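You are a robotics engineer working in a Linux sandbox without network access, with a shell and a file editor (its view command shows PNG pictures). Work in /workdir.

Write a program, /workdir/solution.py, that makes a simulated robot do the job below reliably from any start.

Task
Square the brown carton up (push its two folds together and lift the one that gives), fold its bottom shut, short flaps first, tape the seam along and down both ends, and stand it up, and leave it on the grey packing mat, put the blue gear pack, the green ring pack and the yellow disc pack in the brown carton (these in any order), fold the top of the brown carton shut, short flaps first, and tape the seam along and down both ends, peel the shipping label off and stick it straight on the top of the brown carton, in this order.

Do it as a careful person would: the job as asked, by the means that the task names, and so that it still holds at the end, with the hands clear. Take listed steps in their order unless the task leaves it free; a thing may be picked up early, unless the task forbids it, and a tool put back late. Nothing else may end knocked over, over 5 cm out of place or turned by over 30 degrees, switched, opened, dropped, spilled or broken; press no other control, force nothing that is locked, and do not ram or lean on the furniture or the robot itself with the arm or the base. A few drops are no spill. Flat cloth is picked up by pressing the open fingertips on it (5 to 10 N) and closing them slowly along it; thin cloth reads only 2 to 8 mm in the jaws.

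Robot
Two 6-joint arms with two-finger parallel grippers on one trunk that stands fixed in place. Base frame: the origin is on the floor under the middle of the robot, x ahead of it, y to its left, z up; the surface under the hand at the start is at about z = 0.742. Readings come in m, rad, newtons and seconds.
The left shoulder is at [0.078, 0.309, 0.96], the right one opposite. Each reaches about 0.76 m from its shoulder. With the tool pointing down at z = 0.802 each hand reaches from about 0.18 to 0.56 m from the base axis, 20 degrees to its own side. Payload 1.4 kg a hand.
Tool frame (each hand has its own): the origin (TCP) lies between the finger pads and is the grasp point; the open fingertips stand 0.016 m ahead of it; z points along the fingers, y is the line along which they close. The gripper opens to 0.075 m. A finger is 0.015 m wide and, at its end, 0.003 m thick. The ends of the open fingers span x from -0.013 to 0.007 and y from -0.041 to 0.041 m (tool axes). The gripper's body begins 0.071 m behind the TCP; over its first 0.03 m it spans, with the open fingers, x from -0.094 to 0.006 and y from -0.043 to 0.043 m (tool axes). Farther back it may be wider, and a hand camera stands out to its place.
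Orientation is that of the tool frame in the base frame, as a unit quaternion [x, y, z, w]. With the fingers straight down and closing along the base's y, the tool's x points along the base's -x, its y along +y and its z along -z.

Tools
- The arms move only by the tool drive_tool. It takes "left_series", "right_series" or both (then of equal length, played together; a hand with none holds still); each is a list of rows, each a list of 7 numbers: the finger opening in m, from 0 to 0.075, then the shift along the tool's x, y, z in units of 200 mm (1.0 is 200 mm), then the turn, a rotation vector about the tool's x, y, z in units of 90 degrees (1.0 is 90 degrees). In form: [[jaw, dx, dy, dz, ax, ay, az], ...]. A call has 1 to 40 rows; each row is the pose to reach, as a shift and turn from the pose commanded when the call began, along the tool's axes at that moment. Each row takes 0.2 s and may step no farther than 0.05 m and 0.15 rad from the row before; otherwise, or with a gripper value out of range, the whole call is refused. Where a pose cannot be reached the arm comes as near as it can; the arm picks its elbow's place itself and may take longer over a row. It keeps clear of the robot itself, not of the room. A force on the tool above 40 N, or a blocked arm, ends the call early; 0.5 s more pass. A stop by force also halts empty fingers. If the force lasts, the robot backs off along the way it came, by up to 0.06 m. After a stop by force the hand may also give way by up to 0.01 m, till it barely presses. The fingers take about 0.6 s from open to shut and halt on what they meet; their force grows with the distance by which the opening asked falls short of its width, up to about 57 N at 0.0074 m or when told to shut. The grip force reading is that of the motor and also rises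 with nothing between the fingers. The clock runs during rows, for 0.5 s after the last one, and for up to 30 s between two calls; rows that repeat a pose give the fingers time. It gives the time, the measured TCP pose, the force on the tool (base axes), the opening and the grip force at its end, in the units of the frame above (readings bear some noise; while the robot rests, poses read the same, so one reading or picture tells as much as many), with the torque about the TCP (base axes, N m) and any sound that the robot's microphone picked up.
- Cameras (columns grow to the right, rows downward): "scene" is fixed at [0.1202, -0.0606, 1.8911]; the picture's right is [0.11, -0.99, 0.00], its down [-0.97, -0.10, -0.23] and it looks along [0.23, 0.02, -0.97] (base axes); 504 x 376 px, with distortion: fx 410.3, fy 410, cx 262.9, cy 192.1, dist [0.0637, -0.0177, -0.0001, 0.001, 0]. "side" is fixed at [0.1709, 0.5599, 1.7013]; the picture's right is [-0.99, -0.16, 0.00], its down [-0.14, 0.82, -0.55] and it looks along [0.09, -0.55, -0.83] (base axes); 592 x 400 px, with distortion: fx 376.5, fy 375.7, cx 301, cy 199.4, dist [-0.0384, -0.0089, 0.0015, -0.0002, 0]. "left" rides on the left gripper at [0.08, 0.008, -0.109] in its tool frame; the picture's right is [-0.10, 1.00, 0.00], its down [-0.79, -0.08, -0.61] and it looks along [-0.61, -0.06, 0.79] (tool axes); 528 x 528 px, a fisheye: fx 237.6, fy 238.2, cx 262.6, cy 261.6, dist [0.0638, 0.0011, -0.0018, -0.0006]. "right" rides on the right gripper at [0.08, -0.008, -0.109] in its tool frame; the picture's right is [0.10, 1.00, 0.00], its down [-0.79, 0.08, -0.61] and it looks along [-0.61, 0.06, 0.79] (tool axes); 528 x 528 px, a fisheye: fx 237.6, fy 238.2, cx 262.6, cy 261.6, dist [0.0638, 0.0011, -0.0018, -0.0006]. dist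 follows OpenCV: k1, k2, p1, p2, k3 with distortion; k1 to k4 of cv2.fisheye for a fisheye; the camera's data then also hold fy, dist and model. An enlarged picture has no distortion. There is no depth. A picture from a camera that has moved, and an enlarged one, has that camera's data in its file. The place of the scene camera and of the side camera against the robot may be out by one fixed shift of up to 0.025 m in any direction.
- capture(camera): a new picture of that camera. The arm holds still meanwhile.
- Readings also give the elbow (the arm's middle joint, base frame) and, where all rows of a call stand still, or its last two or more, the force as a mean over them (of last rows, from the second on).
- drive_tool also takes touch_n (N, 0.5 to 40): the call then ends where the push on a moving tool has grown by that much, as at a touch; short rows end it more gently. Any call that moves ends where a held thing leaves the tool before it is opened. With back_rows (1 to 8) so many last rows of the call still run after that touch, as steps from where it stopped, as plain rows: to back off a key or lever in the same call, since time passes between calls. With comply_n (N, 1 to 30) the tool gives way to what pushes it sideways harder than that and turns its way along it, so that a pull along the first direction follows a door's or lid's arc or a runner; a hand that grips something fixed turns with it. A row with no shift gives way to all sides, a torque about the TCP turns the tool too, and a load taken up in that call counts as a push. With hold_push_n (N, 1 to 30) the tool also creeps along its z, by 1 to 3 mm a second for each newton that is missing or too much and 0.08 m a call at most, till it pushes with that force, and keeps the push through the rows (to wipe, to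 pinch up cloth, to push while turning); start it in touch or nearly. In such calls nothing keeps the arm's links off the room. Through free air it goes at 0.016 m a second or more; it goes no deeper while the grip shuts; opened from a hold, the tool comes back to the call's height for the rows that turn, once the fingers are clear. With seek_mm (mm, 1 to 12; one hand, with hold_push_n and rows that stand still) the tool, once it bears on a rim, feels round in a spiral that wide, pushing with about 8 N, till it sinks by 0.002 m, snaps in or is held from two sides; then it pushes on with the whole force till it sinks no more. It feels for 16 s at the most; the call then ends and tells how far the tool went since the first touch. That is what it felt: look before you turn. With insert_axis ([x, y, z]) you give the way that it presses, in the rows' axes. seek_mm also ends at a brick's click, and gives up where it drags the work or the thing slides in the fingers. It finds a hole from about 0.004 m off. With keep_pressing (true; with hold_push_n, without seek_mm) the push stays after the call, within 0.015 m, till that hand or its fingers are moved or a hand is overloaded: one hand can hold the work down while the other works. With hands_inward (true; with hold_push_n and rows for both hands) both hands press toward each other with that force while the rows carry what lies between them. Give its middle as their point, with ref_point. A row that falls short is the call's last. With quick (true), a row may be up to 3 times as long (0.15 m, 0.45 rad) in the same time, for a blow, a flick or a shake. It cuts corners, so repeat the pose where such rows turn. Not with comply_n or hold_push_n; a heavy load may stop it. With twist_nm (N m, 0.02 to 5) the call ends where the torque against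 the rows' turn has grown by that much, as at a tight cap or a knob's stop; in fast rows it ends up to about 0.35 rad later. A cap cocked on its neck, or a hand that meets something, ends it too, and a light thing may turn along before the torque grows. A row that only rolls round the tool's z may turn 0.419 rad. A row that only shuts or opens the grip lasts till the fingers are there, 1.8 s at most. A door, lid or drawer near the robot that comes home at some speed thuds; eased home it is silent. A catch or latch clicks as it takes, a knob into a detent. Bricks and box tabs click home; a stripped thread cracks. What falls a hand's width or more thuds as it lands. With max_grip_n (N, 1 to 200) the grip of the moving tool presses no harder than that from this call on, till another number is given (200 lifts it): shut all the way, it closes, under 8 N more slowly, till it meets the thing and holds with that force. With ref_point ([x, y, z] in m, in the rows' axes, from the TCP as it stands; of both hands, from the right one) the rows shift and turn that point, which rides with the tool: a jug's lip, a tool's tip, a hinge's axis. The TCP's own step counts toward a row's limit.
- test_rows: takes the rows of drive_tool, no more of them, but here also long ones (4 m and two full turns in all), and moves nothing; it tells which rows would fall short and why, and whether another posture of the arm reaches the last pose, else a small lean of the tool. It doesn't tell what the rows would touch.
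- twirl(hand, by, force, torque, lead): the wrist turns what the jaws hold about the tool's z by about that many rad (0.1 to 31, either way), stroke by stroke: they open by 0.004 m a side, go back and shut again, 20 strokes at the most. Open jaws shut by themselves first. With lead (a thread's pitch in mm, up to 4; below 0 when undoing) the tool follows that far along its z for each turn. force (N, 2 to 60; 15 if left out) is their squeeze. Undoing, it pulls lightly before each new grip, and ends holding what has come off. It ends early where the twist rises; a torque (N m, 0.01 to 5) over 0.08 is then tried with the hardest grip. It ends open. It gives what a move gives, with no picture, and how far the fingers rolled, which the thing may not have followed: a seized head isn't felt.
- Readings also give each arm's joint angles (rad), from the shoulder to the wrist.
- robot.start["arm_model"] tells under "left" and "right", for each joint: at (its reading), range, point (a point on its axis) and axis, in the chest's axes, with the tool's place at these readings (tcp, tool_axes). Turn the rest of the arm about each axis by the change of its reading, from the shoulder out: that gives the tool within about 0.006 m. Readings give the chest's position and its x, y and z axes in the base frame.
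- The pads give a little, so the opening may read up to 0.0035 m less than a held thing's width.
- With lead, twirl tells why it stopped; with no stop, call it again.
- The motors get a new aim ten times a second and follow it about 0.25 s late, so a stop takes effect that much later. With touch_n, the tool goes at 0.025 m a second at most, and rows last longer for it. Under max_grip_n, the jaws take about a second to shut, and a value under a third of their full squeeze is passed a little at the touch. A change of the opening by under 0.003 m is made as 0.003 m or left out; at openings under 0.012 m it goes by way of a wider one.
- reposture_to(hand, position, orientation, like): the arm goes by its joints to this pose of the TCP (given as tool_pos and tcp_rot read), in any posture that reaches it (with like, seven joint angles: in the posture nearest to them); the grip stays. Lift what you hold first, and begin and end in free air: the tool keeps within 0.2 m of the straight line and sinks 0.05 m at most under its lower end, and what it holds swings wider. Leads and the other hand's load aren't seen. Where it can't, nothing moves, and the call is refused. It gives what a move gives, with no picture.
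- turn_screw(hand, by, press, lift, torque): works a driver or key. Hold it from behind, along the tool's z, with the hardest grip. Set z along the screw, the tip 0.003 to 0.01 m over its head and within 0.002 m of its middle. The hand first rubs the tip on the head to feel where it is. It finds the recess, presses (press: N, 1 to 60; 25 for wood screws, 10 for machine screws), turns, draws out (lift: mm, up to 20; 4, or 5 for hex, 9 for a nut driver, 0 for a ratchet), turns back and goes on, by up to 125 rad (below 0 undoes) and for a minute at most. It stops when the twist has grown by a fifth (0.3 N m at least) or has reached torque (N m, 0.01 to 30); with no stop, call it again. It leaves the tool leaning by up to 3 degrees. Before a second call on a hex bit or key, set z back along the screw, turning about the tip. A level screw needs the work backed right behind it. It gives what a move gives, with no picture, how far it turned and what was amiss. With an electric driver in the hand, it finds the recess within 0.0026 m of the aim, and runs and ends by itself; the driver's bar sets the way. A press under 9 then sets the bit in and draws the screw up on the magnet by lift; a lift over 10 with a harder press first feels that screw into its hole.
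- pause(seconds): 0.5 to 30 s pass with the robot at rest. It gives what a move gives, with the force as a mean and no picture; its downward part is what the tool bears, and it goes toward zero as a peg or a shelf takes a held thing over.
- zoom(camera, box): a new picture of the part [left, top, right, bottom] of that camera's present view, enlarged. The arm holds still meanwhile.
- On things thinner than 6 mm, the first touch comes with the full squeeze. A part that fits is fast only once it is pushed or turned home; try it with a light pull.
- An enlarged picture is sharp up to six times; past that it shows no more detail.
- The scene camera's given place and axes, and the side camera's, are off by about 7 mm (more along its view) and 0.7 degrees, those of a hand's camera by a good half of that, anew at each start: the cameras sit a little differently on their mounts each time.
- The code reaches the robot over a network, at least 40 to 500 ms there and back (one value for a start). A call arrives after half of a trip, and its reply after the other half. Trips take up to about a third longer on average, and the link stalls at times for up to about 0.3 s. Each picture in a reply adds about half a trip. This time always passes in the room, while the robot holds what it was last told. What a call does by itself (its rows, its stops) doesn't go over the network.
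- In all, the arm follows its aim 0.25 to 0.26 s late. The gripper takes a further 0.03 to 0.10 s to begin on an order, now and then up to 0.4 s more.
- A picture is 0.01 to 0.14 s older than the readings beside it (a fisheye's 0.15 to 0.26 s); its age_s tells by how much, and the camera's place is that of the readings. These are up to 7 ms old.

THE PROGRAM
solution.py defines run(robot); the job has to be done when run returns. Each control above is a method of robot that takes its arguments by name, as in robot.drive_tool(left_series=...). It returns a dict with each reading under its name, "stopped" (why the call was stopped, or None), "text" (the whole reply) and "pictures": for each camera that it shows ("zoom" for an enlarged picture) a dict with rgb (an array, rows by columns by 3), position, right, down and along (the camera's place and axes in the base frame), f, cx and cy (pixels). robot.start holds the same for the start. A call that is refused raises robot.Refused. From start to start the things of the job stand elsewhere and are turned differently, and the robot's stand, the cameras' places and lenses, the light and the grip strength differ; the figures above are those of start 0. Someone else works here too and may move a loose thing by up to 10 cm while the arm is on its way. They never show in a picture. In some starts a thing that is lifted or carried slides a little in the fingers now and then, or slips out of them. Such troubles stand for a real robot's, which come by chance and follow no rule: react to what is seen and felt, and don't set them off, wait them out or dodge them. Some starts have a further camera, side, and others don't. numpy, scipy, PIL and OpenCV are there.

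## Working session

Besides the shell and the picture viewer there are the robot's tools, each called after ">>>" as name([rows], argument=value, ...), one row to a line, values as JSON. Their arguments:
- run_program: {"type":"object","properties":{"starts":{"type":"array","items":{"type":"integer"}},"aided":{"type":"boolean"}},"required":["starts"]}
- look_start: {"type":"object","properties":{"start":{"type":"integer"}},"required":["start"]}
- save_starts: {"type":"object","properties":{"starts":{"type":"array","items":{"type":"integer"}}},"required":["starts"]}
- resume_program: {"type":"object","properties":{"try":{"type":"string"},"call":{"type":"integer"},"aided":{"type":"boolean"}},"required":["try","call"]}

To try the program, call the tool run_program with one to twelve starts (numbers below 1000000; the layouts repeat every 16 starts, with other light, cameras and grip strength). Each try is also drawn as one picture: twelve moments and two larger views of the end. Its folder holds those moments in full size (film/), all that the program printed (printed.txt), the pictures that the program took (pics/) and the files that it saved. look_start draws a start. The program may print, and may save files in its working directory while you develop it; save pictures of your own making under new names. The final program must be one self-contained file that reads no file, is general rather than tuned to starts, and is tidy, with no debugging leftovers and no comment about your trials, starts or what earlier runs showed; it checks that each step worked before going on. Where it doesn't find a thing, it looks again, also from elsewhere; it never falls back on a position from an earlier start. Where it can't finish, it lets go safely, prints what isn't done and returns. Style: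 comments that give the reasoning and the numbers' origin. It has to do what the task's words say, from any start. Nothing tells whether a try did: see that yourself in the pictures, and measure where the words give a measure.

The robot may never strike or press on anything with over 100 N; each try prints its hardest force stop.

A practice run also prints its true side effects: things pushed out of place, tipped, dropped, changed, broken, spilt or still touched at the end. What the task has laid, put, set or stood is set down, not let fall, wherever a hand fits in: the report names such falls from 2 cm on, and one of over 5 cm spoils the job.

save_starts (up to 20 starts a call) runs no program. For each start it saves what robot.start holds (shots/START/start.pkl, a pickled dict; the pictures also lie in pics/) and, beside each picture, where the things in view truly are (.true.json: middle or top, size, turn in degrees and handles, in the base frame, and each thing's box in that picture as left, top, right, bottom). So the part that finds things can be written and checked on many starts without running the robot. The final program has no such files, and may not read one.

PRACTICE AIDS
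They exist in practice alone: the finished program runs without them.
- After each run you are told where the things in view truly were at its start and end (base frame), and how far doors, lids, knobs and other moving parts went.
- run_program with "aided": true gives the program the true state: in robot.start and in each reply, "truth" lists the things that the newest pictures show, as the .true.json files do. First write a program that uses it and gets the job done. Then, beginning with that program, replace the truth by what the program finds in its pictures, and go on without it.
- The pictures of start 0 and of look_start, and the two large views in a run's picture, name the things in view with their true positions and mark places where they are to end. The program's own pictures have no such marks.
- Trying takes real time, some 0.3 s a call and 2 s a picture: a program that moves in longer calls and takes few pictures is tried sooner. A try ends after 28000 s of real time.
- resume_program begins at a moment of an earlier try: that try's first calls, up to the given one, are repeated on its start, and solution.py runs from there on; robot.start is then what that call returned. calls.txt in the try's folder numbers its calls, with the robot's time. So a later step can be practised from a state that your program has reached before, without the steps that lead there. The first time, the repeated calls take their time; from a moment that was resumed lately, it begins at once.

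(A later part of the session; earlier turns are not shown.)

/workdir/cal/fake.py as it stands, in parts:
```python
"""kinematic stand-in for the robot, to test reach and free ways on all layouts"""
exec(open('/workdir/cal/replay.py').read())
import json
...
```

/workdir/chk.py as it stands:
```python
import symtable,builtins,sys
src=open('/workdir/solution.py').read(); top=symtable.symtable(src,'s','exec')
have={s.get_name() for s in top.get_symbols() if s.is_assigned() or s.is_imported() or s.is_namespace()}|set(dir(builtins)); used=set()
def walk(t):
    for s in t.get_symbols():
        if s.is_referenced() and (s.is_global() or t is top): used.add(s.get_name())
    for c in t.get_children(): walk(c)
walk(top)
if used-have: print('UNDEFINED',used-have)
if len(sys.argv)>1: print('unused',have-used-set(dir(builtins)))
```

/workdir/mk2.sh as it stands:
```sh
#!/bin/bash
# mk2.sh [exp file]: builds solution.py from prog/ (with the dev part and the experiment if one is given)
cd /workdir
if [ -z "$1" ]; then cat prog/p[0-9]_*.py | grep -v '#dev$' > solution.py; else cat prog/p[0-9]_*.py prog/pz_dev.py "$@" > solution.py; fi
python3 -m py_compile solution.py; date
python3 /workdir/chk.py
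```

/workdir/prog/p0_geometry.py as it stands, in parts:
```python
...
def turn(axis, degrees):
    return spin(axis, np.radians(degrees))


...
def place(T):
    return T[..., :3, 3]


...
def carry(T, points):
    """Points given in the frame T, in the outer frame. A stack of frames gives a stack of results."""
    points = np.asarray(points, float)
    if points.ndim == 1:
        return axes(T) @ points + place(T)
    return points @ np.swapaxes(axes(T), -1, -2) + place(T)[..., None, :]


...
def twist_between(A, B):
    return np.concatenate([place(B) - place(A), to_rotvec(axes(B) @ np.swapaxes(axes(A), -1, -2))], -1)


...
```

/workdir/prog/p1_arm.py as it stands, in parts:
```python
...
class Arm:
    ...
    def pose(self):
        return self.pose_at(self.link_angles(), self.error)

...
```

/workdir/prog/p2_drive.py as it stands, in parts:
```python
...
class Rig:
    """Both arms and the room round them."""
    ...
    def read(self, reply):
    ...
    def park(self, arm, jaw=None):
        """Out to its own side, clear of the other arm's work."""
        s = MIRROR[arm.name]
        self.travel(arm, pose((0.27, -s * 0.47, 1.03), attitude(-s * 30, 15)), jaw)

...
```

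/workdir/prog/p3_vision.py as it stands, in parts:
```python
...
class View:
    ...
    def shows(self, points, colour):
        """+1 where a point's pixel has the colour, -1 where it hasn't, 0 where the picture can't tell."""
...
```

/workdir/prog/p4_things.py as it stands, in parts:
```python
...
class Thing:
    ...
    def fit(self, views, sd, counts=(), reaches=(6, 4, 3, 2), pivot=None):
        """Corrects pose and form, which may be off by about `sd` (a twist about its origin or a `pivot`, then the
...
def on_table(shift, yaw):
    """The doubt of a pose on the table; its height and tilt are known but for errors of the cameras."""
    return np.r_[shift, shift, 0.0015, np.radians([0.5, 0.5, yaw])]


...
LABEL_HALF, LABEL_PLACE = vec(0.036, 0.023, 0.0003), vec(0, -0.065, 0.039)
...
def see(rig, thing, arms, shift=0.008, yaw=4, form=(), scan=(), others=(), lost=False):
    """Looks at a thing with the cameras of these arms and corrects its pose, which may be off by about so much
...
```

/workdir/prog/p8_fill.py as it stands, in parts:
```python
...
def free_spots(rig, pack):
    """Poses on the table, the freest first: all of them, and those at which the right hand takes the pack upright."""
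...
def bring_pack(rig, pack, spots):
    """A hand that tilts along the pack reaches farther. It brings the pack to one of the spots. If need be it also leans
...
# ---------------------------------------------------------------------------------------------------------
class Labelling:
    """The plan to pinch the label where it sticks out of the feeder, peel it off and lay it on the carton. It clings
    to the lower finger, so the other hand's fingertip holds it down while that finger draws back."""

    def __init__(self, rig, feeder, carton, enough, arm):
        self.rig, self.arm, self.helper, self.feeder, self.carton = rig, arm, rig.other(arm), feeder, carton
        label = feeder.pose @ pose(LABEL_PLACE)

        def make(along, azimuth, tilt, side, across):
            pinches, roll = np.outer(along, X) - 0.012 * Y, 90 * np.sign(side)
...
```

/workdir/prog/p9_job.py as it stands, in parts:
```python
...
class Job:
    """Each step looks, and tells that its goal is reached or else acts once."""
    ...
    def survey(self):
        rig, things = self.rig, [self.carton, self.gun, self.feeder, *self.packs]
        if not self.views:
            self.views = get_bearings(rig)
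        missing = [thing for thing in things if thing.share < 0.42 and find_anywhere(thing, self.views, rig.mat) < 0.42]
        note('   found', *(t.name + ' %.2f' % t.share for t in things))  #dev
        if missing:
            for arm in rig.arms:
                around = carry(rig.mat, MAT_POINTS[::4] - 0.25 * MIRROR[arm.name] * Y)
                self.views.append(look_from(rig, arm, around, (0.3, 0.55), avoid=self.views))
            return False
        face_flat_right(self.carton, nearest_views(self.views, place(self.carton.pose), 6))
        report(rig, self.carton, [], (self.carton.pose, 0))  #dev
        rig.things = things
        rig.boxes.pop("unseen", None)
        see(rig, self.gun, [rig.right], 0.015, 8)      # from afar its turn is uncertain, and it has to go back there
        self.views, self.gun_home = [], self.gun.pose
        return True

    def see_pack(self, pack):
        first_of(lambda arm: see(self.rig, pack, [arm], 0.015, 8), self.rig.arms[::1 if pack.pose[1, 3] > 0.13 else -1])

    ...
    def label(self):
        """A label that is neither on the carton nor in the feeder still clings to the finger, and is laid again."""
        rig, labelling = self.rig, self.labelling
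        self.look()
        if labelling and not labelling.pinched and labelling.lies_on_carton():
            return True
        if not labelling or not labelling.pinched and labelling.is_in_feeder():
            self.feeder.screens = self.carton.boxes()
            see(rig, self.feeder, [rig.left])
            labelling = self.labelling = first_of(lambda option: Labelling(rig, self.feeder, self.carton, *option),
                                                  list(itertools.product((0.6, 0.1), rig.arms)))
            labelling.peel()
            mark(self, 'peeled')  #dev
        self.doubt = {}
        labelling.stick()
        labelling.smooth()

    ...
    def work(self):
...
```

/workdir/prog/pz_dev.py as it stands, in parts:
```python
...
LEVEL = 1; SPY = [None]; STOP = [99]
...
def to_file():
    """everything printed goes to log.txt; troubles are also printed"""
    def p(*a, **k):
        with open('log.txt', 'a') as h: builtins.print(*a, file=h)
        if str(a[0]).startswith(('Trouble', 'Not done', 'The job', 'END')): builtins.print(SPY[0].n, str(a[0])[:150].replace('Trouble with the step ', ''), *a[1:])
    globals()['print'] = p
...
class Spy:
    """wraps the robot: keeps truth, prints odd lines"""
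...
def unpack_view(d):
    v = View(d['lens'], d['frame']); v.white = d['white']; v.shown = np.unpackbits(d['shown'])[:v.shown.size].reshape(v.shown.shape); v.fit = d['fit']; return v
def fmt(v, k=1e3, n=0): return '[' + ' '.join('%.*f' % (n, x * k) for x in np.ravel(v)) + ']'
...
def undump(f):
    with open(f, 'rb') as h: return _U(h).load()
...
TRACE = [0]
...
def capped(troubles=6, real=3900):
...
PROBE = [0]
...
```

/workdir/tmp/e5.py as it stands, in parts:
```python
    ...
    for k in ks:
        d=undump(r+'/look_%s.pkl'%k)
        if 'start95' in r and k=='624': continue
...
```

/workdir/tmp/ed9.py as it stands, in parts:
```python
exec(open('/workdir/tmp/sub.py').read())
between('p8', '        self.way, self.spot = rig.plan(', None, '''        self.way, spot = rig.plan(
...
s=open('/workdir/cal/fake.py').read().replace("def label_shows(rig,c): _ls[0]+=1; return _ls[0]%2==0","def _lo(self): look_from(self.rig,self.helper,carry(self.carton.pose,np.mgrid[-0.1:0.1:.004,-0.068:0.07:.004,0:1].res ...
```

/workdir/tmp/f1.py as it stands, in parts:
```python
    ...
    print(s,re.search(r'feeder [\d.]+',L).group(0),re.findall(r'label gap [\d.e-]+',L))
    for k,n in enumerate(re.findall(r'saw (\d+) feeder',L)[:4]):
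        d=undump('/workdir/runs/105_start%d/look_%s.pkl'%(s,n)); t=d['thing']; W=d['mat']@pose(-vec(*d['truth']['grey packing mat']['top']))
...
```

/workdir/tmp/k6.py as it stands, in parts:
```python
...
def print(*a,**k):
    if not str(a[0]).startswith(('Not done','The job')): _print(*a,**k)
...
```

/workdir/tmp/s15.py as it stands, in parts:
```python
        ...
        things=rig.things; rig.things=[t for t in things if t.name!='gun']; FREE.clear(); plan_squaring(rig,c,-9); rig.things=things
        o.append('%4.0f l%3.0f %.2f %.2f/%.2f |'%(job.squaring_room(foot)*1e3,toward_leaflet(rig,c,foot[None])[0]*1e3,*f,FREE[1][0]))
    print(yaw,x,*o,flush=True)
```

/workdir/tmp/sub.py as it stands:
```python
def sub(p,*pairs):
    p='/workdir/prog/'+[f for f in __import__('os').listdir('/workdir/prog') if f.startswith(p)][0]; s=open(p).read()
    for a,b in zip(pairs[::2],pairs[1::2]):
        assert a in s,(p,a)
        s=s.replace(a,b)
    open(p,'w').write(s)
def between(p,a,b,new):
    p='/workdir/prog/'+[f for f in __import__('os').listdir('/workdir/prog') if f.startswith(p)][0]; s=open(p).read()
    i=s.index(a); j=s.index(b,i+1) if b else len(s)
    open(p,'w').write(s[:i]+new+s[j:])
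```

```bash
cd /workdir && cat > tmp/fe1.py <<'EOF'
exec(open('/workdir/cal/replay.py').read())
import re
pts=LABEL_PLACE+LABEL_HALF*np.mgrid[-0.9:0.9:9j,-0.9:0.9:7j,0:1].reshape(3,-1).T
for log in sorted(glob.glob('/workdir/runs/110*/log.txt')):
    ns=re.findall(r'saw (\d+) feeder',open(log).read())
    for n in ns[:1]+ns[1:2]*('98' in log):
        d=undump(log.replace('log.txt','look_%s.pkl'%n)); views=[unpack_view(v) for v in d['views']]; f=d['thing']; o=[]
        for k in range(4):
            t=copy.copy(f); t.pose=f.pose@pose(0*Z,turn(Z,90*k)); t.fit(views,on_table(.008,4),reaches=(10,7,5,3,2))
            o.append('%.2f/%.2f'%(t.share,np.mean([v.shows(carry(t.pose,pts),'white') for v in views])))
        print(log[14:26],n,*o)
EOF
python3 tmp/fe1.py; grep -n "^COLOURS" -A14 prog/p3_vision.py
```

```text
110_start100 808 0.64/1.00 0.25/-0.34 0.35/0.61 0.20/-0.82
110_start101 865 0.71/1.00 0.31/-0.56 0.39/0.71 0.23/-0.76
110_start102 649 0.58/1.00 0.25/-0.34 0.26/0.39 0.20/-0.75
110_start103 893 0.79/1.00 0.31/-0.57 0.48/0.01 0.25/-0.58
110_start104 669 0.60/1.00 0.30/0.24 0.35/0.58 0.24/-0.90
110_start106 778 0.58/1.00 0.29/-0.21 0.36/0.26 0.24/-0.59
110_start111 740 0.66/1.00 0.33/0.17 0.45/0.45 0.28/-0.91
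110_start96/ 735 0.72/1.00 0.38/0.33 0.35/0.44 0.22/-0.03
110_start98/ 688 0.66/0.71 0.28/0.16 0.96/1.00 0.33/-0.00
110_start98/ 703 0.74/1.00 0.31/-0.65 0.37/0.20 0.23/-0.28
110_start99/ 757 0.58/1.00 0.33/-0.73 0.40/0.28 0.28/-0.91
7:COLOURS = {"card": ((0.11, 0.34), (0.17, 0.56), (-2.4, 9)),
8-           "blue": ((-0.9, -0.17), (-0.9, -0.15), (-2.4, 9)),
9-           "green": ((-1.0, -0.2), (0.05, 0.7), (-2.4, 9)),
10-           "yellow": ((-0.12, 0.3), (0.62, 2.0), (-2.4, 9)),
11-           "orange": ((0.32, 0.75), (0.55, 1.4), (-2.4, 9)),
12-           "red": ((0.55, 1.8), (-0.15, 0.5), (-2.4, 9)),
13-           "dark": ((-0.2, 0.1), (-0.25, 0.15), (-9, -0.72)),
14-           "white": ((-0.15, 0.15), (-0.2, 0.2), (-0.5, 9))}
15-MAT_TINT = vec(-0.04, -0.05)
16-
17-
18-class View:
19-    """A picture of a hand's fisheye camera, and where that camera truly stood."""
20-
21-    def __init__(self, picture, frame):
```

```bash
cd /workdir && cat > tmp/ed10.py <<'EOF'
exec(open('/workdir/tmp/sub.py').read())
sub('p9', '''        see(rig, self.gun, [rig.right], 0.015, 8)      # from afar its turn is uncertain, and it has to go back there
''', '''        see(rig, self.gun, [rig.right], 0.015, 8)      # from afar, the turns of these two are uncertain
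        see_feeder(rig, self.feeder)
''', '''            see(rig, self.feeder, [rig.left])
''', '''            see_feeder(rig, self.feeder)
''')
sub('p8', '''class Labelling:
''', '''def see_feeder(rig, feeder):
    """But for its label, it looks much the same from all four sides."""
    others = [copy.copy(feeder) for _ in range(3)]
    for other, quarters in zip(others, (1, 2, 3)):
        other.pose = feeder.pose @ pose(0 * Z, turn(Z, 90 * quarters))
    see(rig, feeder, [rig.left], others=others)


class Labelling:
''')
EOF
python3 tmp/ed10.py; cat > exp/h2.py <<'EOF'
def run(robot):
    global LEVEL, first_of; LEVEL=1; TRACE[:]=[6,'b','t']; to_file(); STOP[0]=4; capped(3, 600); PROBE[0]=1
    spy = Spy(robot); job = Job(spy)
    try:
        job.work(); rig = job.rig; pack = job.packs[1 + (len(job.views) + int(robot.start['left_tool_pos'][0] * 1e4)) % 2 * -1]
        for a in rig.arms: rig.park(a)
        job.see_pack(pack); spots = free_spots(rig, pack)[0]; old = Rig.plan
        def plan(self, arm, what, make, ranges, *a, **k):
            if what.startswith('bring'):
                for s in (1, -1):
                    ranges[3] = (19 * s, 20 * s)[::s]
                    try: return old(self, arm, what, make, ranges, *a, **k)
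                    except Mishap as e: last = e
                raise last
            return old(self, arm, what, make, ranges, *a, **k)
        Rig.plan = plan; sd = set_down
        def set_down2(rig, arm, goal, *a):
            print('END held gap %.1f' % (arm.gap * 1e3), fmt(np.degrees(twist_between(goal, arm.pose @ arm.load)[3:]), 1)); sd(rig, arm, goal, *a)
        globals()['set_down'] = set_down2
        bring_pack(rig, pack, spots); was = pack.pose; job.see_pack(pack); print('END brought', pack.name, '%.2f' % pack.share, fmt(place(pack.pose) - place(was)))
    except (Enough, Mishap) as e: print('END', e)
    except Exception:
        import traceback; print('END', traceback.format_exc()[-600:])
EOF
./mk2.sh exp/h2.py; python3 tmp/k6.py 0 20 22 15 | tail -1
```

```text
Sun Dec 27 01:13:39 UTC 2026
15 [440 -245 794] 1:[] 20:[-0.02 0.90 0.88] 21:[0.90 1.00] 22:[] 23:[] 3s
```

>>> run_program(starts=[110,108,102,55,39,34,98,20], aided=true)

```text
start 110: the program ran to its end; ended at 470 s after 168 calls; force stops 0; side effects: none; picture: runs/111_start110/film.png
truly, at the start (base frame, m): brown carton middle [0.341, -0.294, 0.744], turned -84.0 degrees; grey packing mat top [0.385, -0.3, 0.742], turned -90.0 degrees; blue gear pack middle [0.426, 0.098, 0.754], turned -161.0 degrees; brown carton inside top [0.296, -0.298, 0.82], turned -84.0 degrees; green ring pack middle [0.241, -0.043, 0.755], turned -4.0 degrees; yellow disc pack middle [0.315, 0.092, 0.754], turned 27.0 degrees; shipping label middle [0.527, -0.027, 0.815], turned -61.0 degrees; brown carton left wall middle [0.337, -0.259, 0.75], turned to 2.0 degrees (shut 90.0, open 0.0); brown carton left bottom flap middle [0.253, -0.267, 0.75], turned to 0.0 degrees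 (shut 90.0, open 0.0); brown carton front bottom flap middle [0.252, -0.303, 0.744], turned to 0.0 degrees (shut 90.0, open 0.0); brown carton left top flap middle [0.422, -0.25, 0.75], turned to 0.0 degrees (shut 90.0, open 0.0); brown carton front top flap middle [0.429, -0.285, 0.744], turned to 0.0 degrees (shut 90.0, open 0.0); brown carton back wall middle [0.356, -0.443, 0.753], turned to 178.0 degrees (shut 90.0, open 0.0); brown carton back bottom flap middle [0.267, -0.452, 0.753], turned to 0.0 degrees (shut 90.0, open 0.0); brown carton back top flap middle [0.444, -0.434, 0.753], turned to 0.0 degrees (shut 90.0, open 0.0); brown carton right wall middle [0.359, -0.478, 0.746], turned to 2.0 degrees (shut 90.0, open 0.0)
truly, at the end (base frame, m): brown carton middle [0.442, -0.133, 0.79], turned -88.0 degrees; grey packing mat top [0.385, -0.3, 0.742], turned -90.0 degrees; blue gear pack middle [0.426, 0.098, 0.754], turned -161.0 degrees; brown carton inside top [0.385, -0.143, 0.857], turned -88.0 degrees; green ring pack middle [0.241, -0.043, 0.755], turned -4.0 degrees; yellow disc pack middle [0.315, 0.092, 0.754], turned 27.0 degrees; shipping label middle [0.527, -0.027, 0.814], turned -61.0 degrees; brown carton right bottom flap middle [0.364, -0.318, 0.756], turned to 1.4 degrees (shut 90.0, open 0.0); red tape gun middle [0.369, -0.641, 0.769], turned 10.0 degrees; brown carton back bottom flap middle [0.358, -0.284, 0.765], turned to -1.1 degrees (shut 90.0, open 0.0); brown carton right wall middle [0.448, -0.317, 0.77], turned to 2.0 degrees (shut 90.0, open 0.0); brown carton back wall middle [0.445, -0.283, 0.781], turned to 178.0 degrees (shut 90.0, open 0.0); brown carton right top flap middle [0.531, -0.316, 0.786], turned to 0.3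 degrees (shut 90.0, open 0.0); brown carton back top flap middle [0.533, -0.282, 0.797], turned to 0.0 degrees (shut 90.0, open 0.0); brown carton front bottom flap middle [0.355, -0.134, 0.774], turned to 0.0 degrees (shut 90.0, open 0.0)
truly, parts that move: brown carton left wall turns from 90 (shut) to 0 (open) degrees: 2 at the start, 2 to 2 on the way, 2 at the end; brown carton left bottom flap turns from 90 (shut) to 0 (open) degrees: 0 at the start, 0 to 0.5 on the way, 0.4 at the end; brown carton front bottom flap turns from 90 (shut) to 0 (open) degrees: 0 at the start, 0 to 0 on the way, 0 at the end; brown carton left top flap turns from 90 (shut) to 0 (open) degrees: 0 at the start, -0.9 to 0 on the way, -0.9 at the end; brown carton front top flap turns from 90 (shut) to 0 (open) degrees: 0 at the start, 0 to 1.3 on the way, 1.3 at the end; brown carton back wall turns from 90 (shut) to 0 (open) degrees: 178 at the start, 178 to 178 on the way, 178 at the end; brown carton back bottom flap turns from 90 (shut) to 0 (open) degrees: 0 at the start, -1.1 to 0 on the way, -1.1 at the end; brown carton back top flap turns from 90 (shut) to 0 (open) degrees: 0 at the start, 0 to 0 on the way, 0 at the end
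64 END probe [-1.6 -0.6] edge -78
71 END   pin [0.8 2.0 8.1] along -28 rise 5.1 higher 0.0 [426 -248 744] -106 t0 b
105 'square the carton up': the carton is not to be seen.
134 'square the carton up': the carton is not to be seen.
163 'square the carton up': the carton is not to be seen.
168 END time

start 108: the program ran to its end; ended at 293 s after 145 calls; force stops 0; side effects: none; picture: runs/111_start108/film.png
truly, at the start (base frame, m): brown carton middle [0.498, -0.217, 0.744], turned -96.0 degrees; grey packing mat top [0.485, -0.25, 0.742], turned -90.0 degrees; blue gear pack middle [0.542, 0.076, 0.754], turned -101.0 degrees; brown carton inside top [0.454, -0.212, 0.82], turned -96.0 degrees; green ring pack middle [0.363, 0.034, 0.755], turned 170.0 degrees; yellow disc pack middle [0.438, 0.191, 0.754], turned 176.0 degrees; shipping label middle [0.657, -0.007, 0.815], turned -94.0 degrees; brown carton front bottom flap middle [0.41, -0.208, 0.744], turned to 0.0 degrees (shut 90.0, open 0.0); brown carton left bottom flap middle [0.417, -0.173, 0.75], turned to 0.0 degrees (shut 90.0, open 0.0); brown carton back bottom flap middle [0.395, -0.357, 0.753], turned to 0.0 degrees (shut 90.0, open 0.0); brown carton left wall middle [0.501, -0.182, 0.75], turned to 2.0 degrees (shut 90.0, open 0.0); brown carton back wall middle [0.483, -0.366, 0.753], turned to 178.0 degrees (shut 90.0, open 0.0); brown carton left top flap middle [0.586, -0.19, 0.75], turned to 0.0 degrees (shut 90.0, open 0.0); brown carton front top flap middle [0.586, -0.226, 0.744], turned to 0.0 degrees (shut 90.0, open 0.0); brown carton back top flap middle [0.572, -0.375, 0.753], turned to 0.0 degrees (shut 90.0, open 0.0); red tape gun middle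 [0.469, -0.591, 0.769], turned 10.0 degrees
truly, at the end (base frame, m): brown carton middle [0.498, -0.217, 0.744], turned -106.0 degrees; grey packing mat top [0.485, -0.25, 0.742], turned -90.0 degrees; blue gear pack middle [0.542, 0.076, 0.754], turned -101.0 degrees; brown carton inside top [0.456, -0.205, 0.821], turned -106.0 degrees; green ring pack middle [0.344, 0.057, 0.755], turned 156.0 degrees; yellow disc pack middle [0.438, 0.191, 0.754], turned 176.0 degrees; shipping label middle [0.657, -0.007, 0.815], turned -94.0 degrees; brown carton left bottom flap middle [0.446, -0.094, 0.821], turned to 0.0 degrees (shut 90.0, open 0.0); brown carton left wall middle [0.527, -0.117, 0.82], turned to 83.6 degrees (shut 90.0, open 0.0); brown carton front bottom flap middle [0.413, -0.192, 0.744], turned to -0.1 degrees (shut 90.0, open 0.0); brown carton back bottom flap middle [0.408, -0.208, 0.897], turned to 0.0 degrees (shut 90.0, open 0.0); brown carton back wall middle [0.494, -0.233, 0.897], turned to 96.4 degrees (shut 90.0, open 0.0); brown carton left top flap middle [0.609, -0.141, 0.82], turned to 0.0 degrees (shut 90.0, open 0.0); brown carton right bottom flap middle [0.383, -0.309, 0.82], turned to -0.0 degrees (shut 90.0, open 0.0); label feeder middle [0.717, -0.011, 0.777], turned -94.0 degrees; brown carton front top flap middle [0.584, -0.242, 0.744], turned to 0.1 degrees (shut 90.0, open 0.0)
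truly, parts that move: brown carton front bottom flap turns from 90 (shut) to 0 (open) degrees: 0 at the start, -0.1 to 0 on the way, -0.1 at the end; brown carton left bottom flap turns from 90 (shut) to 0 (open) degrees: 0 at the start, 0 to 0 on the way, 0 at the end; brown carton back bottom flap turns from 90 (shut) to 0 (open) degrees: 0 at the start, 0 to 0 on the way, 0 at the end; brown carton left wall turns from 90 (shut) to 0 (open) degrees: 2 at the start, 2 to 135 on the way, 83.6 at the end; brown carton back wall turns from 90 (shut) to 0 (open) degrees: 178 at the start, 45 to 178 on the way, 96.4 at the end; brown carton left top flap turns from 90 (shut) to 0 (open) degrees: 0 at the start, 0 to 0 on the way, 0 at the end; brown carton front top flap turns from 90 (shut) to 0 (open) degrees: 0 at the start, 0 to 0.1 on the way, 0.1 at the end; brown carton back top flap turns from 90 (shut) to 0 (open) degrees: 0 at the start, 0 to 0 on the way, 0 at the end
44 'make room': a move was cut short (stopped in row 5 (left hand): the held thing left the tool; the commanded pose is now the mea
100 END probe [0.5 1.5] edge -34
107 END   pin [3.2 -0.4 4.5] along 10 rise 4.3 higher 0.0 [495 -221 744] -108 t0 b
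138 END held gap 49.6 [-0 -0 -0]
145 END brought green pack 0.97 [2 -1 -2]

start 102: the program ran to its end; ended at 230 s after 125 calls; force stops 0; side effects: none; picture: runs/111_start102/film.png
truly, at the start (base frame, m): grey packing mat top [0.385, -0.25, 0.742], turned -90.0 degrees; blue gear pack middle [0.365, 0.194, 0.754], turned -23.0 degrees; brown carton inside top [0.38, -0.178, 0.82], turned -172.0 degrees; green ring pack middle [0.233, 0.035, 0.755], turned -68.0 degrees; yellow disc pack middle [0.452, 0.069, 0.754], turned 3.0 degrees; shipping label middle [0.55, 0.064, 0.815], turned -101.0 degrees; brown carton left wall middle [0.42, -0.217, 0.75], turned to 2.0 degrees (shut 90.0, open 0.0); brown carton left bottom flap middle [0.409, -0.133, 0.75], turned to 0.0 degrees (shut 90.0, open 0.0); brown carton front bottom flap middle [0.374, -0.134, 0.744], turned to 0.0 degrees (shut 90.0, open 0.0); brown carton left top flap middle [0.432, -0.302, 0.75], turned to 0.0 degrees (shut 90.0, open 0.0); brown carton front top flap middle [0.397, -0.31, 0.744], turned to 0.0 degrees (shut 90.0, open 0.0); brown carton back wall middle [0.237, -0.242, 0.753], turned to 178.0 degrees (shut 90.0, open 0.0); brown carton back bottom flap middle [0.225, -0.154, 0.753], turned to 0.0 degrees (shut 90.0, open 0.0); brown carton right bottom flap middle [0.191, -0.163, 0.746], turned to -0.0 degrees (shut 90.0, open 0.0); brown carton back top flap middle [0.249, -0.33, 0.753], turned to 0.0 degrees (shut 90.0, open 0.0); label feeder middle [0.609, 0.052, 0.777], turned -101.0 degrees
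truly, at the end (base frame, m): brown carton middle [0.467, -0.171, 0.744], turned -109.0 degrees; grey packing mat top [0.385, -0.25, 0.742], turned -90.0 degrees; blue gear pack middle [0.329, 0.194, 0.754], turned 21.0 degrees; brown carton inside top [0.425, -0.156, 0.821], turned -109.0 degrees; green ring pack middle [0.233, 0.035, 0.755], turned -68.0 degrees; yellow disc pack middle [0.452, 0.069, 0.754], turned 3.0 degrees; shipping label middle [0.55, 0.064, 0.815], turned -101.0 degrees; brown carton left bottom flap middle [0.421, -0.046, 0.82], turned to 0.0 degrees (shut 90.0, open 0.0); red tape gun middle [0.369, -0.591, 0.769], turned 10.0 degrees; brown carton right bottom flap middle [0.347, -0.257, 0.82], turned to -0.0 degrees (shut 90.0, open 0.0); brown carton right wall middle [0.427, -0.285, 0.82], turned to 82.8 degrees (shut 90.0, open 0.0); brown carton right top flap middle [0.507, -0.313, 0.82], turned to 0.0 degrees (shut 90.0, open 0.0); brown carton back bottom flap middle [0.377, -0.159, 0.896], turned to -0.2 degrees (shut 90.0, open 0.0); brown carton left wall middle [0.501, -0.074, 0.82], turned to 82.8 degrees (shut 90.0, open 0.0); label feeder middle [0.609, 0.052, 0.777], turned -101.0 degrees; brown carton back wall middle [0.461, -0.189, 0.896], turned to 97.2 degrees (shut 90.0, open 0.0)
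truly, parts that move: brown carton left wall turns from 90 (shut) to 0 (open) degrees: 2 at the start, 2 to 135 on the way, 82.8 at the end; brown carton left bottom flap turns from 90 (shut) to 0 (open) degrees: 0 at the start, 0 to 0 on the way, 0 at the end; brown carton front bottom flap turns from 90 (shut) to 0 (open) degrees: 0 at the start, -0.1 to 0.1 on the way, -0.1 at the end; brown carton left top flap turns from 90 (shut) to 0 (open) degrees: 0 at the start, 0 to 0 on the way, 0 at the end; brown carton front top flap turns from 90 (shut) to 0 (open) degrees: 0 at the start, 0 to 0.1 on the way, 0.1 at the end; brown carton back wall turns from 90 (shut) to 0 (open) degrees: 178 at the start, 45 to 178 on the way, 97.2 at the end; brown carton back bottom flap turns from 90 (shut) to 0 (open) degrees: 0 at the start, -0.2 to 0.2 on the way, -0.2 at the end; brown carton right bottom flap turns from 90 (shut) to 0 (open) degrees: -0 at the start, -0 to -0 on the way, -0 at the end
83 END probe [-0.4 0.7] edge -111
87 END   pin [0.8 -2.3 3.3] along -13 rise 4.2 higher 0.0 [460 -175 744] -112 t0 b
118 END held gap 49.8 [0 0 -0]
125 END brought blue pack 1.00 [0 -4 -1]

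start 55: the program ran to its end; ended at 271 s after 153 calls; force stops 0; side effects: none; picture: runs/111_start55/film.png
truly, at the start (base frame, m): brown carton middle [0.526, -0.276, 0.744], turned -77.0 degrees; grey packing mat top [0.585, -0.3, 0.742], turned -90.0 degrees; blue gear pack middle [0.556, 0.147, 0.754], turned 41.0 degrees; brown carton inside top [0.483, -0.286, 0.82], turned -77.0 degrees; green ring pack middle [0.411, 0.105, 0.755], turned -96.0 degrees; yellow disc pack middle [0.506, -0.044, 0.754], turned 150.0 degrees; shipping label middle [0.747, 0.015, 0.815], turned -85.0 degrees; brown carton left bottom flap middle [0.435, -0.261, 0.75], turned to 0.0 degrees (shut 90.0, open 0.0); brown carton front bottom flap middle [0.439, -0.296, 0.744], turned to 0.0 degrees (shut 90.0, open 0.0); brown carton left wall middle [0.518, -0.242, 0.75], turned to 2.0 degrees (shut 90.0, open 0.0); brown carton back bottom flap middle [0.473, -0.442, 0.753], turned to 0.0 degrees (shut 90.0, open 0.0); brown carton left top flap middle [0.601, -0.223, 0.75], turned to 0.0 degrees (shut 90.0, open 0.0); brown carton right bottom flap middle [0.485, -0.475, 0.746], turned to -0.0 degrees (shut 90.0, open 0.0); brown carton front top flap middle [0.613, -0.256, 0.744], turned to 0.0 degrees (shut 90.0, open 0.0); brown carton back wall middle [0.56, -0.422, 0.753], turned to 178.0 degrees (shut 90.0, open 0.0); brown carton right wall middle [0.567, -0.457, 0.746], turned to 2.0 degrees (shut 90.0, open 0.0)
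truly, at the end (base frame, m): brown carton middle [0.528, -0.193, 0.744], turned -99.0 degrees; grey packing mat top [0.585, -0.3, 0.742], turned -90.0 degrees; blue gear pack middle [0.557, 0.227, 0.754], turned -67.0 degrees; brown carton inside top [0.484, -0.185, 0.821], turned -99.0 degrees; green ring pack middle [0.411, 0.105, 0.755], turned -96.0 degrees; yellow disc pack middle [0.402, 0.006, 0.754], turned 158.0 degrees; shipping label middle [0.747, 0.015, 0.815], turned -85.0 degrees; brown carton right bottom flap middle [0.425, -0.3, 0.82], turned to 0.0 degrees (shut 90.0, open 0.0); brown carton back bottom flap middle [0.437, -0.2, 0.897], turned to 0.0 degrees (shut 90.0, open 0.0); brown carton right wall middle [0.508, -0.314, 0.82], turned to 81.7 degrees (shut 90.0, open 0.0); brown carton back wall middle [0.525, -0.214, 0.896], turned to 98.3 degrees (shut 90.0, open 0.0); brown carton left bottom flap middle [0.46, -0.079, 0.821], turned to -0.0 degrees (shut 90.0, open 0.0); brown carton left wall middle [0.544, -0.093, 0.82], turned to 81.7 degrees (shut 90.0, open 0.0); label feeder middle [0.807, 0.02, 0.777], turned -85.0 degrees; brown carton right top flap middle [0.592, -0.327, 0.819], turned to -0.0 degrees (shut 90.0, open 0.0); brown carton left top flap middle [0.628, -0.107, 0.82], turned to 0.0 degrees (shut 90.0, open 0.0)
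truly, parts that move: brown carton left bottom flap turns from 90 (shut) to 0 (open) degrees: 0 at the start, 0 to 0 on the way, -0 at the end; brown carton front bottom flap turns from 90 (shut) to 0 (open) degrees: 0 at the start, -1.1 to 0.1 on the way, -0.7 at the end; brown carton left wall turns from 90 (shut) to 0 (open) degrees: 2 at the start, 2 to 135 on the way, 81.7 at the end; brown carton back bottom flap turns from 90 (shut) to 0 (open) degrees: 0 at the start, 0 to 0 on the way, 0 at the end; brown carton left top flap turns from 90 (shut) to 0 (open) degrees: 0 at the start, 0 to 0 on the way, 0 at the end; brown carton right bottom flap turns from 90 (shut) to 0 (open) degrees: -0 at the start, -0 to -0 on the way, 0 at the end; brown carton front top flap turns from 90 (shut) to 0 (open) degrees: 0 at the start, 0 to 0.4 on the way, 0.4 at the end; brown carton back wall turns from 90 (shut) to 0 (open) degrees: 178 at the start, 45 to 178 on the way, 98.3 at the end
47 'make room': the yellow pack wasn't caught.
102 END probe [-1.3 -0.5] edge 42
109 END   pin [-0.3 0.1 3.3] along 15 rise 4.6 higher 0.0 [521 -208 746] -104 t1 b
143 END held gap 52.5 [0 0 1]
153 END brought blue pack 1.00 [-4 -2 -0]

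start 39: the program ran to its end; ended at 322 s after 179 calls; force stops 0; side effects: none; picture: runs/111_start39/film.png
truly, at the start (base frame, m): brown carton middle [0.526, -0.276, 0.744], turned -77.0 degrees; grey packing mat top [0.585, -0.3, 0.742], turned -90.0 degrees; blue gear pack middle [0.556, 0.147, 0.754], turned 41.0 degrees; brown carton inside top [0.483, -0.286, 0.82], turned -77.0 degrees; green ring pack middle [0.411, 0.105, 0.755], turned -96.0 degrees; yellow disc pack middle [0.506, -0.044, 0.754], turned 150.0 degrees; shipping label middle [0.747, 0.015, 0.815], turned -85.0 degrees; brown carton left bottom flap middle [0.435, -0.261, 0.75], turned to 0.0 degrees (shut 90.0, open 0.0); brown carton front bottom flap middle [0.439, -0.296, 0.744], turned to 0.0 degrees (shut 90.0, open 0.0); brown carton left wall middle [0.518, -0.242, 0.75], turned to 2.0 degrees (shut 90.0, open 0.0); brown carton back bottom flap middle [0.473, -0.442, 0.753], turned to 0.0 degrees (shut 90.0, open 0.0); brown carton left top flap middle [0.601, -0.223, 0.75], turned to 0.0 degrees (shut 90.0, open 0.0); brown carton front top flap middle [0.613, -0.256, 0.744], turned to 0.0 degrees (shut 90.0, open 0.0); brown carton right bottom flap middle [0.485, -0.475, 0.746], turned to -0.0 degrees (shut 90.0, open 0.0); brown carton back wall middle [0.56, -0.422, 0.753], turned to 178.0 degrees (shut 90.0, open 0.0); brown carton right wall middle [0.567, -0.457, 0.746], turned to 2.0 degrees (shut 90.0, open 0.0)
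truly, at the end (base frame, m): brown carton middle [0.538, -0.198, 0.744], turned -104.0 degrees; grey packing mat top [0.585, -0.3, 0.742], turned -90.0 degrees; blue gear pack middle [0.556, 0.147, 0.754], turned 41.0 degrees; brown carton inside top [0.495, -0.187, 0.821], turned -104.0 degrees; green ring pack middle [0.401, 0.224, 0.755], turned 90.0 degrees; yellow disc pack middle [0.402, 0.003, 0.754], turned 158.0 degrees; shipping label middle [0.747, 0.015, 0.815], turned -85.0 degrees; brown carton right bottom flap middle [0.427, -0.295, 0.82], turned to 0.0 degrees (shut 90.0, open 0.0); brown carton back bottom flap middle [0.447, -0.195, 0.896], turned to 0.3 degrees (shut 90.0, open 0.0); brown carton left bottom flap middle [0.48, -0.078, 0.821], turned to -0.5 degrees (shut 90.0, open 0.0); brown carton right wall middle [0.509, -0.315, 0.82], turned to 82.7 degrees (shut 90.0, open 0.0); brown carton back wall middle [0.534, -0.216, 0.896], turned to 97.3 degrees (shut 90.0, open 0.0); brown carton left wall middle [0.562, -0.098, 0.82], turned to 82.7 degrees (shut 90.0, open 0.0); brown carton right top flap middle [0.592, -0.335, 0.82], turned to 0.9 degrees (shut 90.0, open 0.0); brown carton back top flap middle [0.62, -0.237, 0.897], turned to -0.6 degrees (shut 90.0, open 0.0); brown carton front bottom flap middle [0.452, -0.177, 0.744], turned to -0.3 degrees (shut 90.0, open 0.0)
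truly, parts that move: brown carton left bottom flap turns from 90 (shut) to 0 (open) degrees: 0 at the start, -1.2 to 2.1 on the way, -0.5 at the end; brown carton front bottom flap turns from 90 (shut) to 0 (open) degrees: 0 at the start, -1.7 to 1.4 on the way, -0.3 at the end; brown carton left wall turns from 90 (shut) to 0 (open) degrees: 2 at the start, 2 to 135 on the way, 82.7 at the end; brown carton back bottom flap turns from 90 (shut) to 0 (open) degrees: 0 at the start, 0 to 0.3 on the way, 0.3 at the end; brown carton left top flap turns from 90 (shut) to 0 (open) degrees: 0 at the start, -0.1 to 0 on the way, -0.1 at the end; brown carton front top flap turns from 90 (shut) to 0 (open) degrees: 0 at the start, 0 to 0.5 on the way, 0.5 at the end; brown carton right bottom flap turns from 90 (shut) to 0 (open) degrees: -0 at the start, -0 to -0 on the way, 0 at the end; brown carton back wall turns from 90 (shut) to 0 (open) degrees: 178 at the start, 45 to 178 on the way, 97.3 at the end
81 END probe [-1.6 -0.9] edge 47
88 END   pin [1.8 5.1 10.8] along 15 rise 4.6 higher 0.0 [516 -208 747] -102 t2 b
134 END probe [-1.4 -0.4] edge 34
141 END   pin [0.1 0.5 3.2] along 15 rise 4.6 higher 2.0 [531 -207 747] -109 t1 b
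172 END held gap 49.8 [-0 -0 -0]
179 END brought green pack 1.00 [2 -1 -1]

start 34: the program ran to its end; ended at 488 s after 198 calls; force stops 0; side effects: none; picture: runs/111_start34/film.png
truly, at the start (base frame, m): brown carton middle [0.45, -0.28, 0.744], turned -101.0 degrees; grey packing mat top [0.385, -0.3, 0.742], turned -90.0 degrees; blue gear pack middle [0.442, -0.063, 0.755], turned -12.0 degrees; brown carton inside top [0.406, -0.272, 0.82], turned -101.0 degrees; green ring pack middle [0.429, 0.231, 0.755], turned 88.0 degrees; yellow disc pack middle [0.406, 0.057, 0.754], turned 133.0 degrees; shipping label middle [0.552, -0.006, 0.815], turned -116.0 degrees; brown carton left bottom flap middle [0.373, -0.23, 0.75], turned to 0.0 degrees (shut 90.0, open 0.0); brown carton front bottom flap middle [0.363, -0.263, 0.744], turned to 0.0 degrees (shut 90.0, open 0.0); brown carton left wall middle [0.457, -0.246, 0.75], turned to 2.0 degrees (shut 90.0, open 0.0); brown carton back bottom flap middle [0.334, -0.41, 0.753], turned to 0.0 degrees (shut 90.0, open 0.0); brown carton left top flap middle [0.54, -0.262, 0.75], turned to 0.0 degrees (shut 90.0, open 0.0); brown carton back wall middle [0.421, -0.427, 0.753], turned to 178.0 degrees (shut 90.0, open 0.0); brown carton front top flap middle [0.537, -0.297, 0.744], turned to 0.0 degrees (shut 90.0, open 0.0); brown carton back top flap middle [0.509, -0.444, 0.753], turned to 0.0 degrees (shut 90.0, open 0.0); label feeder middle [0.606, -0.033, 0.777], turned -116.0 degrees
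truly, at the end (base frame, m): brown carton middle [0.461, -0.179, 0.79], turned -95.0 degrees; grey packing mat top [0.385, -0.3, 0.742], turned -90.0 degrees; blue gear pack middle [0.267, 0.118, 0.754], turned -90.0 degrees; brown carton inside top [0.412, -0.189, 0.864], turned -95.0 degrees; green ring pack middle [0.429, 0.231, 0.755], turned 88.0 degrees; yellow disc pack middle [0.44, 0.113, 0.754], turned 126.0 degrees; shipping label middle [0.552, -0.006, 0.815], turned -116.0 degrees; brown carton back bottom flap middle [0.359, -0.319, 0.768], turned to -1.2 degrees (shut 90.0, open 0.0); red tape gun middle [0.369, -0.641, 0.769], turned 10.0 degrees; brown carton back wall middle [0.447, -0.327, 0.771], turned to 178.0 degrees (shut 90.0, open 0.0); brown carton back top flap middle [0.536, -0.336, 0.775], turned to -0.1 degrees (shut 90.0, open 0.0); brown carton front bottom flap middle [0.372, -0.171, 0.787], turned to 0.2 degrees (shut 90.0, open 0.0); brown carton left bottom flap middle [0.379, -0.138, 0.799], turned to 0.2 degrees (shut 90.0, open 0.0); brown carton left wall middle [0.463, -0.146, 0.803], turned to 2.0 degrees (shut 90.0, open 0.0)
truly, parts that move: brown carton left bottom flap turns from 90 (shut) to 0 (open) degrees: 0 at the start, 0 to 0.7 on the way, 0.2 at the end; brown carton front bottom flap turns from 90 (shut) to 0 (open) degrees: 0 at the start, -0.2 to 0.2 on the way, 0.2 at the end; brown carton left wall turns from 90 (shut) to 0 (open) degrees: 2 at the start, 2 to 2 on the way, 2 at the end; brown carton back bottom flap turns from 90 (shut) to 0 (open) degrees: 0 at the start, -1.2 to 0 on the way, -1.2 at the end; brown carton left top flap turns from 90 (shut) to 0 (open) degrees: 0 at the start, -1.1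 to 0 on the way, -1.1 at the end; brown carton back wall turns from 90 (shut) to 0 (open) degrees: 178 at the start, 178 to 178 on the way, 178 at the end; brown carton front top flap turns from 90 (shut) to 0 (open) degrees: 0 at the start, 0 to 1.5 on the way, 1.5 at the end; brown carton back top flap turns from 90 (shut) to 0 (open) degrees: 0 at the start, -0.1 to 0 on the way, -0.1 at the end
90 END probe [0.1 1.5] edge -98
97 END   pin [1.8 4.4 10.9] along -15 rise 3.9 higher 0.0 [448 -265 744] -108 t0 b
132 'square the carton up': the carton is not to be seen.
161 'square the carton up': the carton is not to be seen.
192 'square the carton up': the carton is not to be seen.
198 END time

start 98: the program ran to its end; ended at 522 s after 287 calls; force stops 0; side effects: none; picture: runs/111_start98/film.png
truly, at the start (base frame, m): brown carton middle [0.45, -0.28, 0.744], turned -101.0 degrees; grey packing mat top [0.385, -0.3, 0.742], turned -90.0 degrees; blue gear pack middle [0.442, -0.063, 0.755], turned -12.0 degrees; brown carton inside top [0.406, -0.272, 0.82], turned -101.0 degrees; green ring pack middle [0.429, 0.231, 0.755], turned 88.0 degrees; yellow disc pack middle [0.406, 0.057, 0.754], turned 133.0 degrees; shipping label middle [0.552, -0.006, 0.815], turned -116.0 degrees; brown carton left bottom flap middle [0.373, -0.23, 0.75], turned to 0.0 degrees (shut 90.0, open 0.0); brown carton front bottom flap middle [0.363, -0.263, 0.744], turned to 0.0 degrees (shut 90.0, open 0.0); brown carton left wall middle [0.457, -0.246, 0.75], turned to 2.0 degrees (shut 90.0, open 0.0); brown carton back bottom flap middle [0.334, -0.41, 0.753], turned to 0.0 degrees (shut 90.0, open 0.0); brown carton back wall middle [0.421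, -0.427, 0.753], turned to 178.0 degrees (shut 90.0, open 0.0); brown carton left top flap middle [0.54, -0.262, 0.75], turned to 0.0 degrees (shut 90.0, open 0.0); brown carton front top flap middle [0.537, -0.297, 0.744], turned to 0.0 degrees (shut 90.0, open 0.0); brown carton back top flap middle [0.509, -0.444, 0.753], turned to 0.0 degrees (shut 90.0, open 0.0); leaflet middle [0.698, -0.392, 0.873], turned -91.0 degrees
truly, at the end (base frame, m): brown carton middle [0.489, -0.153, 0.796], turned -94.0 degrees; grey packing mat top [0.385, -0.3, 0.742], turned -90.0 degrees; blue gear pack middle [0.265, 0.12, 0.754], turned -90.0 degrees; brown carton inside top [0.439, -0.165, 0.868], turned -94.0 degrees; green ring pack middle [0.429, 0.231, 0.755], turned 88.0 degrees; yellow disc pack middle [0.406, 0.057, 0.754], turned 133.0 degrees; shipping label middle [0.552, -0.006, 0.815], turned -116.0 degrees; red tape gun middle [0.369, -0.641, 0.769], turned 10.0 degrees; brown carton right bottom flap middle [0.393, -0.329, 0.757], turned to 1.5 degrees (shut 90.0, open 0.0); brown carton back bottom flap middle [0.391, -0.295, 0.77], turned to -1.2 degrees (shut 90.0, open 0.0); brown carton back wall middle [0.479, -0.302, 0.774], turned to 178.0 degrees (shut 90.0, open 0.0); brown carton back top flap middle [0.568, -0.308, 0.78], turned to 0.3 degrees (shut 90.0, open 0.0); brown carton front bottom flap middle [0.401, -0.147, 0.791], turned to 0.7 degrees (shut 90.0, open 0.0); brown carton left bottom flap middle [0.406, -0.114, 0.805], turned to -0.6 degrees (shut 90.0, open 0.0)
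truly, parts that move: brown carton left bottom flap turns from 90 (shut) to 0 (open) degrees: 0 at the start, -0.6 to 0.8 on the way, -0.6 at the end; brown carton front bottom flap turns from 90 (shut) to 0 (open) degrees: 0 at the start, -0.4 to 0.7 on the way, 0.7 at the end; brown carton left wall turns from 90 (shut) to 0 (open) degrees: 2 at the start, 2 to 2 on the way, 2 at the end; brown carton back bottom flap turns from 90 (shut) to 0 (open) degrees: 0 at the start, -1.2 to 0.3 on the way, -1.2 at the end; brown carton back wall turns from 90 (shut) to 0 (open) degrees: 178 at the start, 178 to 178 on the way, 178 at the end; brown carton left top flap turns from 90 (shut) to 0 (open) degrees: 0 at the start, -1.2 to 0.1 on the way, -1.2 at the end; brown carton front top flap turns from 90 (shut) to 0 (open) degrees: 0 at the start, -1.4 to 1.4 on the way, 1.4 at the end; brown carton back top flap turns from 90 (shut) to 0 (open) degrees: 0 at the start, 0 to 0.3 on the way, 0.3 at the end
86 END probe [-0.1 2.4] edge -98
93 END   pin [4.5 14.1 33.4] along -7 rise 3.9 higher 0.0 [446 -264 744] -108 t0 b
136 END probe [-0.6 2.0] edge -104
143 END   pin [4.1 6.8 23.2] along -7 rise 4.0 higher 2.0 [452 -253 744] -109 t0 b
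191 END probe [-0.7 1.8] edge -104
198 END   pin [3.3 14.6 26.6] along -11 rise 3.9 higher -2.0 [449 -252 744] -108 t0 b
239 END probe [-0.6 2.1] edge -103
246 END   pin [2.5 11.9 25.6] along 6 rise 3.9 higher 0.0 [451 -247 744] -109 t0 b
282 'square the carton up': the carton is not to be seen.
287 END time

start 20: the program ran to its end; ended at 220 s after 120 calls; force stops 0; side effects: none; picture: runs/111_start20/film.png
truly, at the start (base frame, m): brown carton middle [0.564, -0.257, 0.744], turned -126.0 degrees; grey packing mat top [0.585, -0.25, 0.742], turned -90.0 degrees; blue gear pack middle [0.452, 0.23, 0.754], turned -51.0 degrees; brown carton inside top [0.528, -0.231, 0.82], turned -126.0 degrees; green ring pack middle [0.476, 0.001, 0.756], turned 156.0 degrees; yellow disc pack middle [0.484, 0.089, 0.754], turned 75.0 degrees; shipping label middle [0.686, 0.073, 0.815], turned -78.0 degrees; brown carton back bottom flap middle [0.405, -0.327, 0.753], turned to 0.0 degrees (shut 90.0, open 0.0); brown carton front bottom flap middle [0.492, -0.205, 0.744], turned to 0.0 degrees (shut 90.0, open 0.0); brown carton right bottom flap middle [0.387, -0.358, 0.746], turned to -0.0 degrees (shut 90.0, open 0.0); brown carton left bottom flap middle [0.516, -0.179, 0.75], turned to 0.0 degrees (shut 90.0, open 0.0); brown carton back wall middle [0.477, -0.379, 0.753], turned to 178.0 degrees (shut 90.0, open 0.0); brown carton right wall middle [0.456, -0.408, 0.746], turned to 2.0 degrees (shut 90.0, open 0.0); brown carton left wall middle [0.585, -0.229, 0.75], turned to 2.0 degrees (shut 90.0, open 0.0)
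truly, at the end (base frame, m): brown carton middle [0.544, -0.151, 0.744], turned -104.0 degrees; grey packing mat top [0.585, -0.25, 0.742], turned -90.0 degrees; blue gear pack middle [0.452, 0.23, 0.754], turned -51.0 degrees; brown carton inside top [0.501, -0.14, 0.821], turned -104.0 degrees; green ring pack middle [0.57, 0.149, 0.755], turned 156.0 degrees; yellow disc pack middle [0.484, 0.089, 0.754], turned 75.0 degrees; shipping label middle [0.686, 0.073, 0.815], turned -78.0 degrees; brown carton left bottom flap middle [0.486, -0.034, 0.82], turned to 1.3 degrees (shut 90.0, open 0.0); brown carton left wall middle [0.569, -0.054, 0.82], turned to 81.2 degrees (shut 90.0, open 0.0); label feeder middle [0.745, 0.086, 0.777], turned -78.0 degrees; brown carton left top flap middle [0.651, -0.075, 0.82], turned to 0.0 degrees (shut 90.0, open 0.0); brown carton back bottom flap middle [0.453, -0.152, 0.896], turned to 0.0 degrees (shut 90.0, open 0.0); brown carton front bottom flap middle [0.458, -0.13, 0.744], turned to -0.0 degrees (shut 90.0, open 0.0); brown carton right bottom flap middle [0.432, -0.25, 0.819], turned to -0.1 degrees (shut 90.0, open 0.0); brown carton back wall middle [0.539, -0.173, 0.896], turned to 98.8 degrees (shut 90.0, open 0.0); brown carton back top flap middle [0.625, -0.195, 0.896], turned to 0.0 degrees (shut 90.0, open 0.0)
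truly, parts that move: brown carton back bottom flap turns from 90 (shut) to 0 (open) degrees: 0 at the start, 0 to 0 on the way, 0 at the end; brown carton front bottom flap turns from 90 (shut) to 0 (open) degrees: 0 at the start, -0.8 to 0 on the way, -0 at the end; brown carton right bottom flap turns from 90 (shut) to 0 (open) degrees: -0 at the start, -0.1 to -0 on the way, -0.1 at the end; brown carton left bottom flap turns from 90 (shut) to 0 (open) degrees: 0 at the start, 0 to 1.7 on the way, 1.3 at the end; brown carton back wall turns from 90 (shut) to 0 (open) degrees: 178 at the start, 45 to 178 on the way, 98.8 at the end; brown carton right wall turns from 90 (shut) to 0 (open) degrees: 2 at the start, 2 to 135 on the way, 81.2 at the end; brown carton left wall turns from 90 (shut) to 0 (open) degrees: 2 at the start, 2 to 81.8 on the way, 81.2 at the end; brown carton back top flap turns from 90 (shut) to 0 (open) degrees: 0 at the start, 0 to 0 on the way, 0 at the end
76 END probe [-2.0 -1.2] edge 27
82 END   pin [-1.2 2.2 3.7] along 15 rise 4.6 higher 0.0 [536 -166 744] -111 t0 b
113 END held gap 49.6 [0 -1 1]
120 END brought green pack 0.99 [-3 -4 -2]
```

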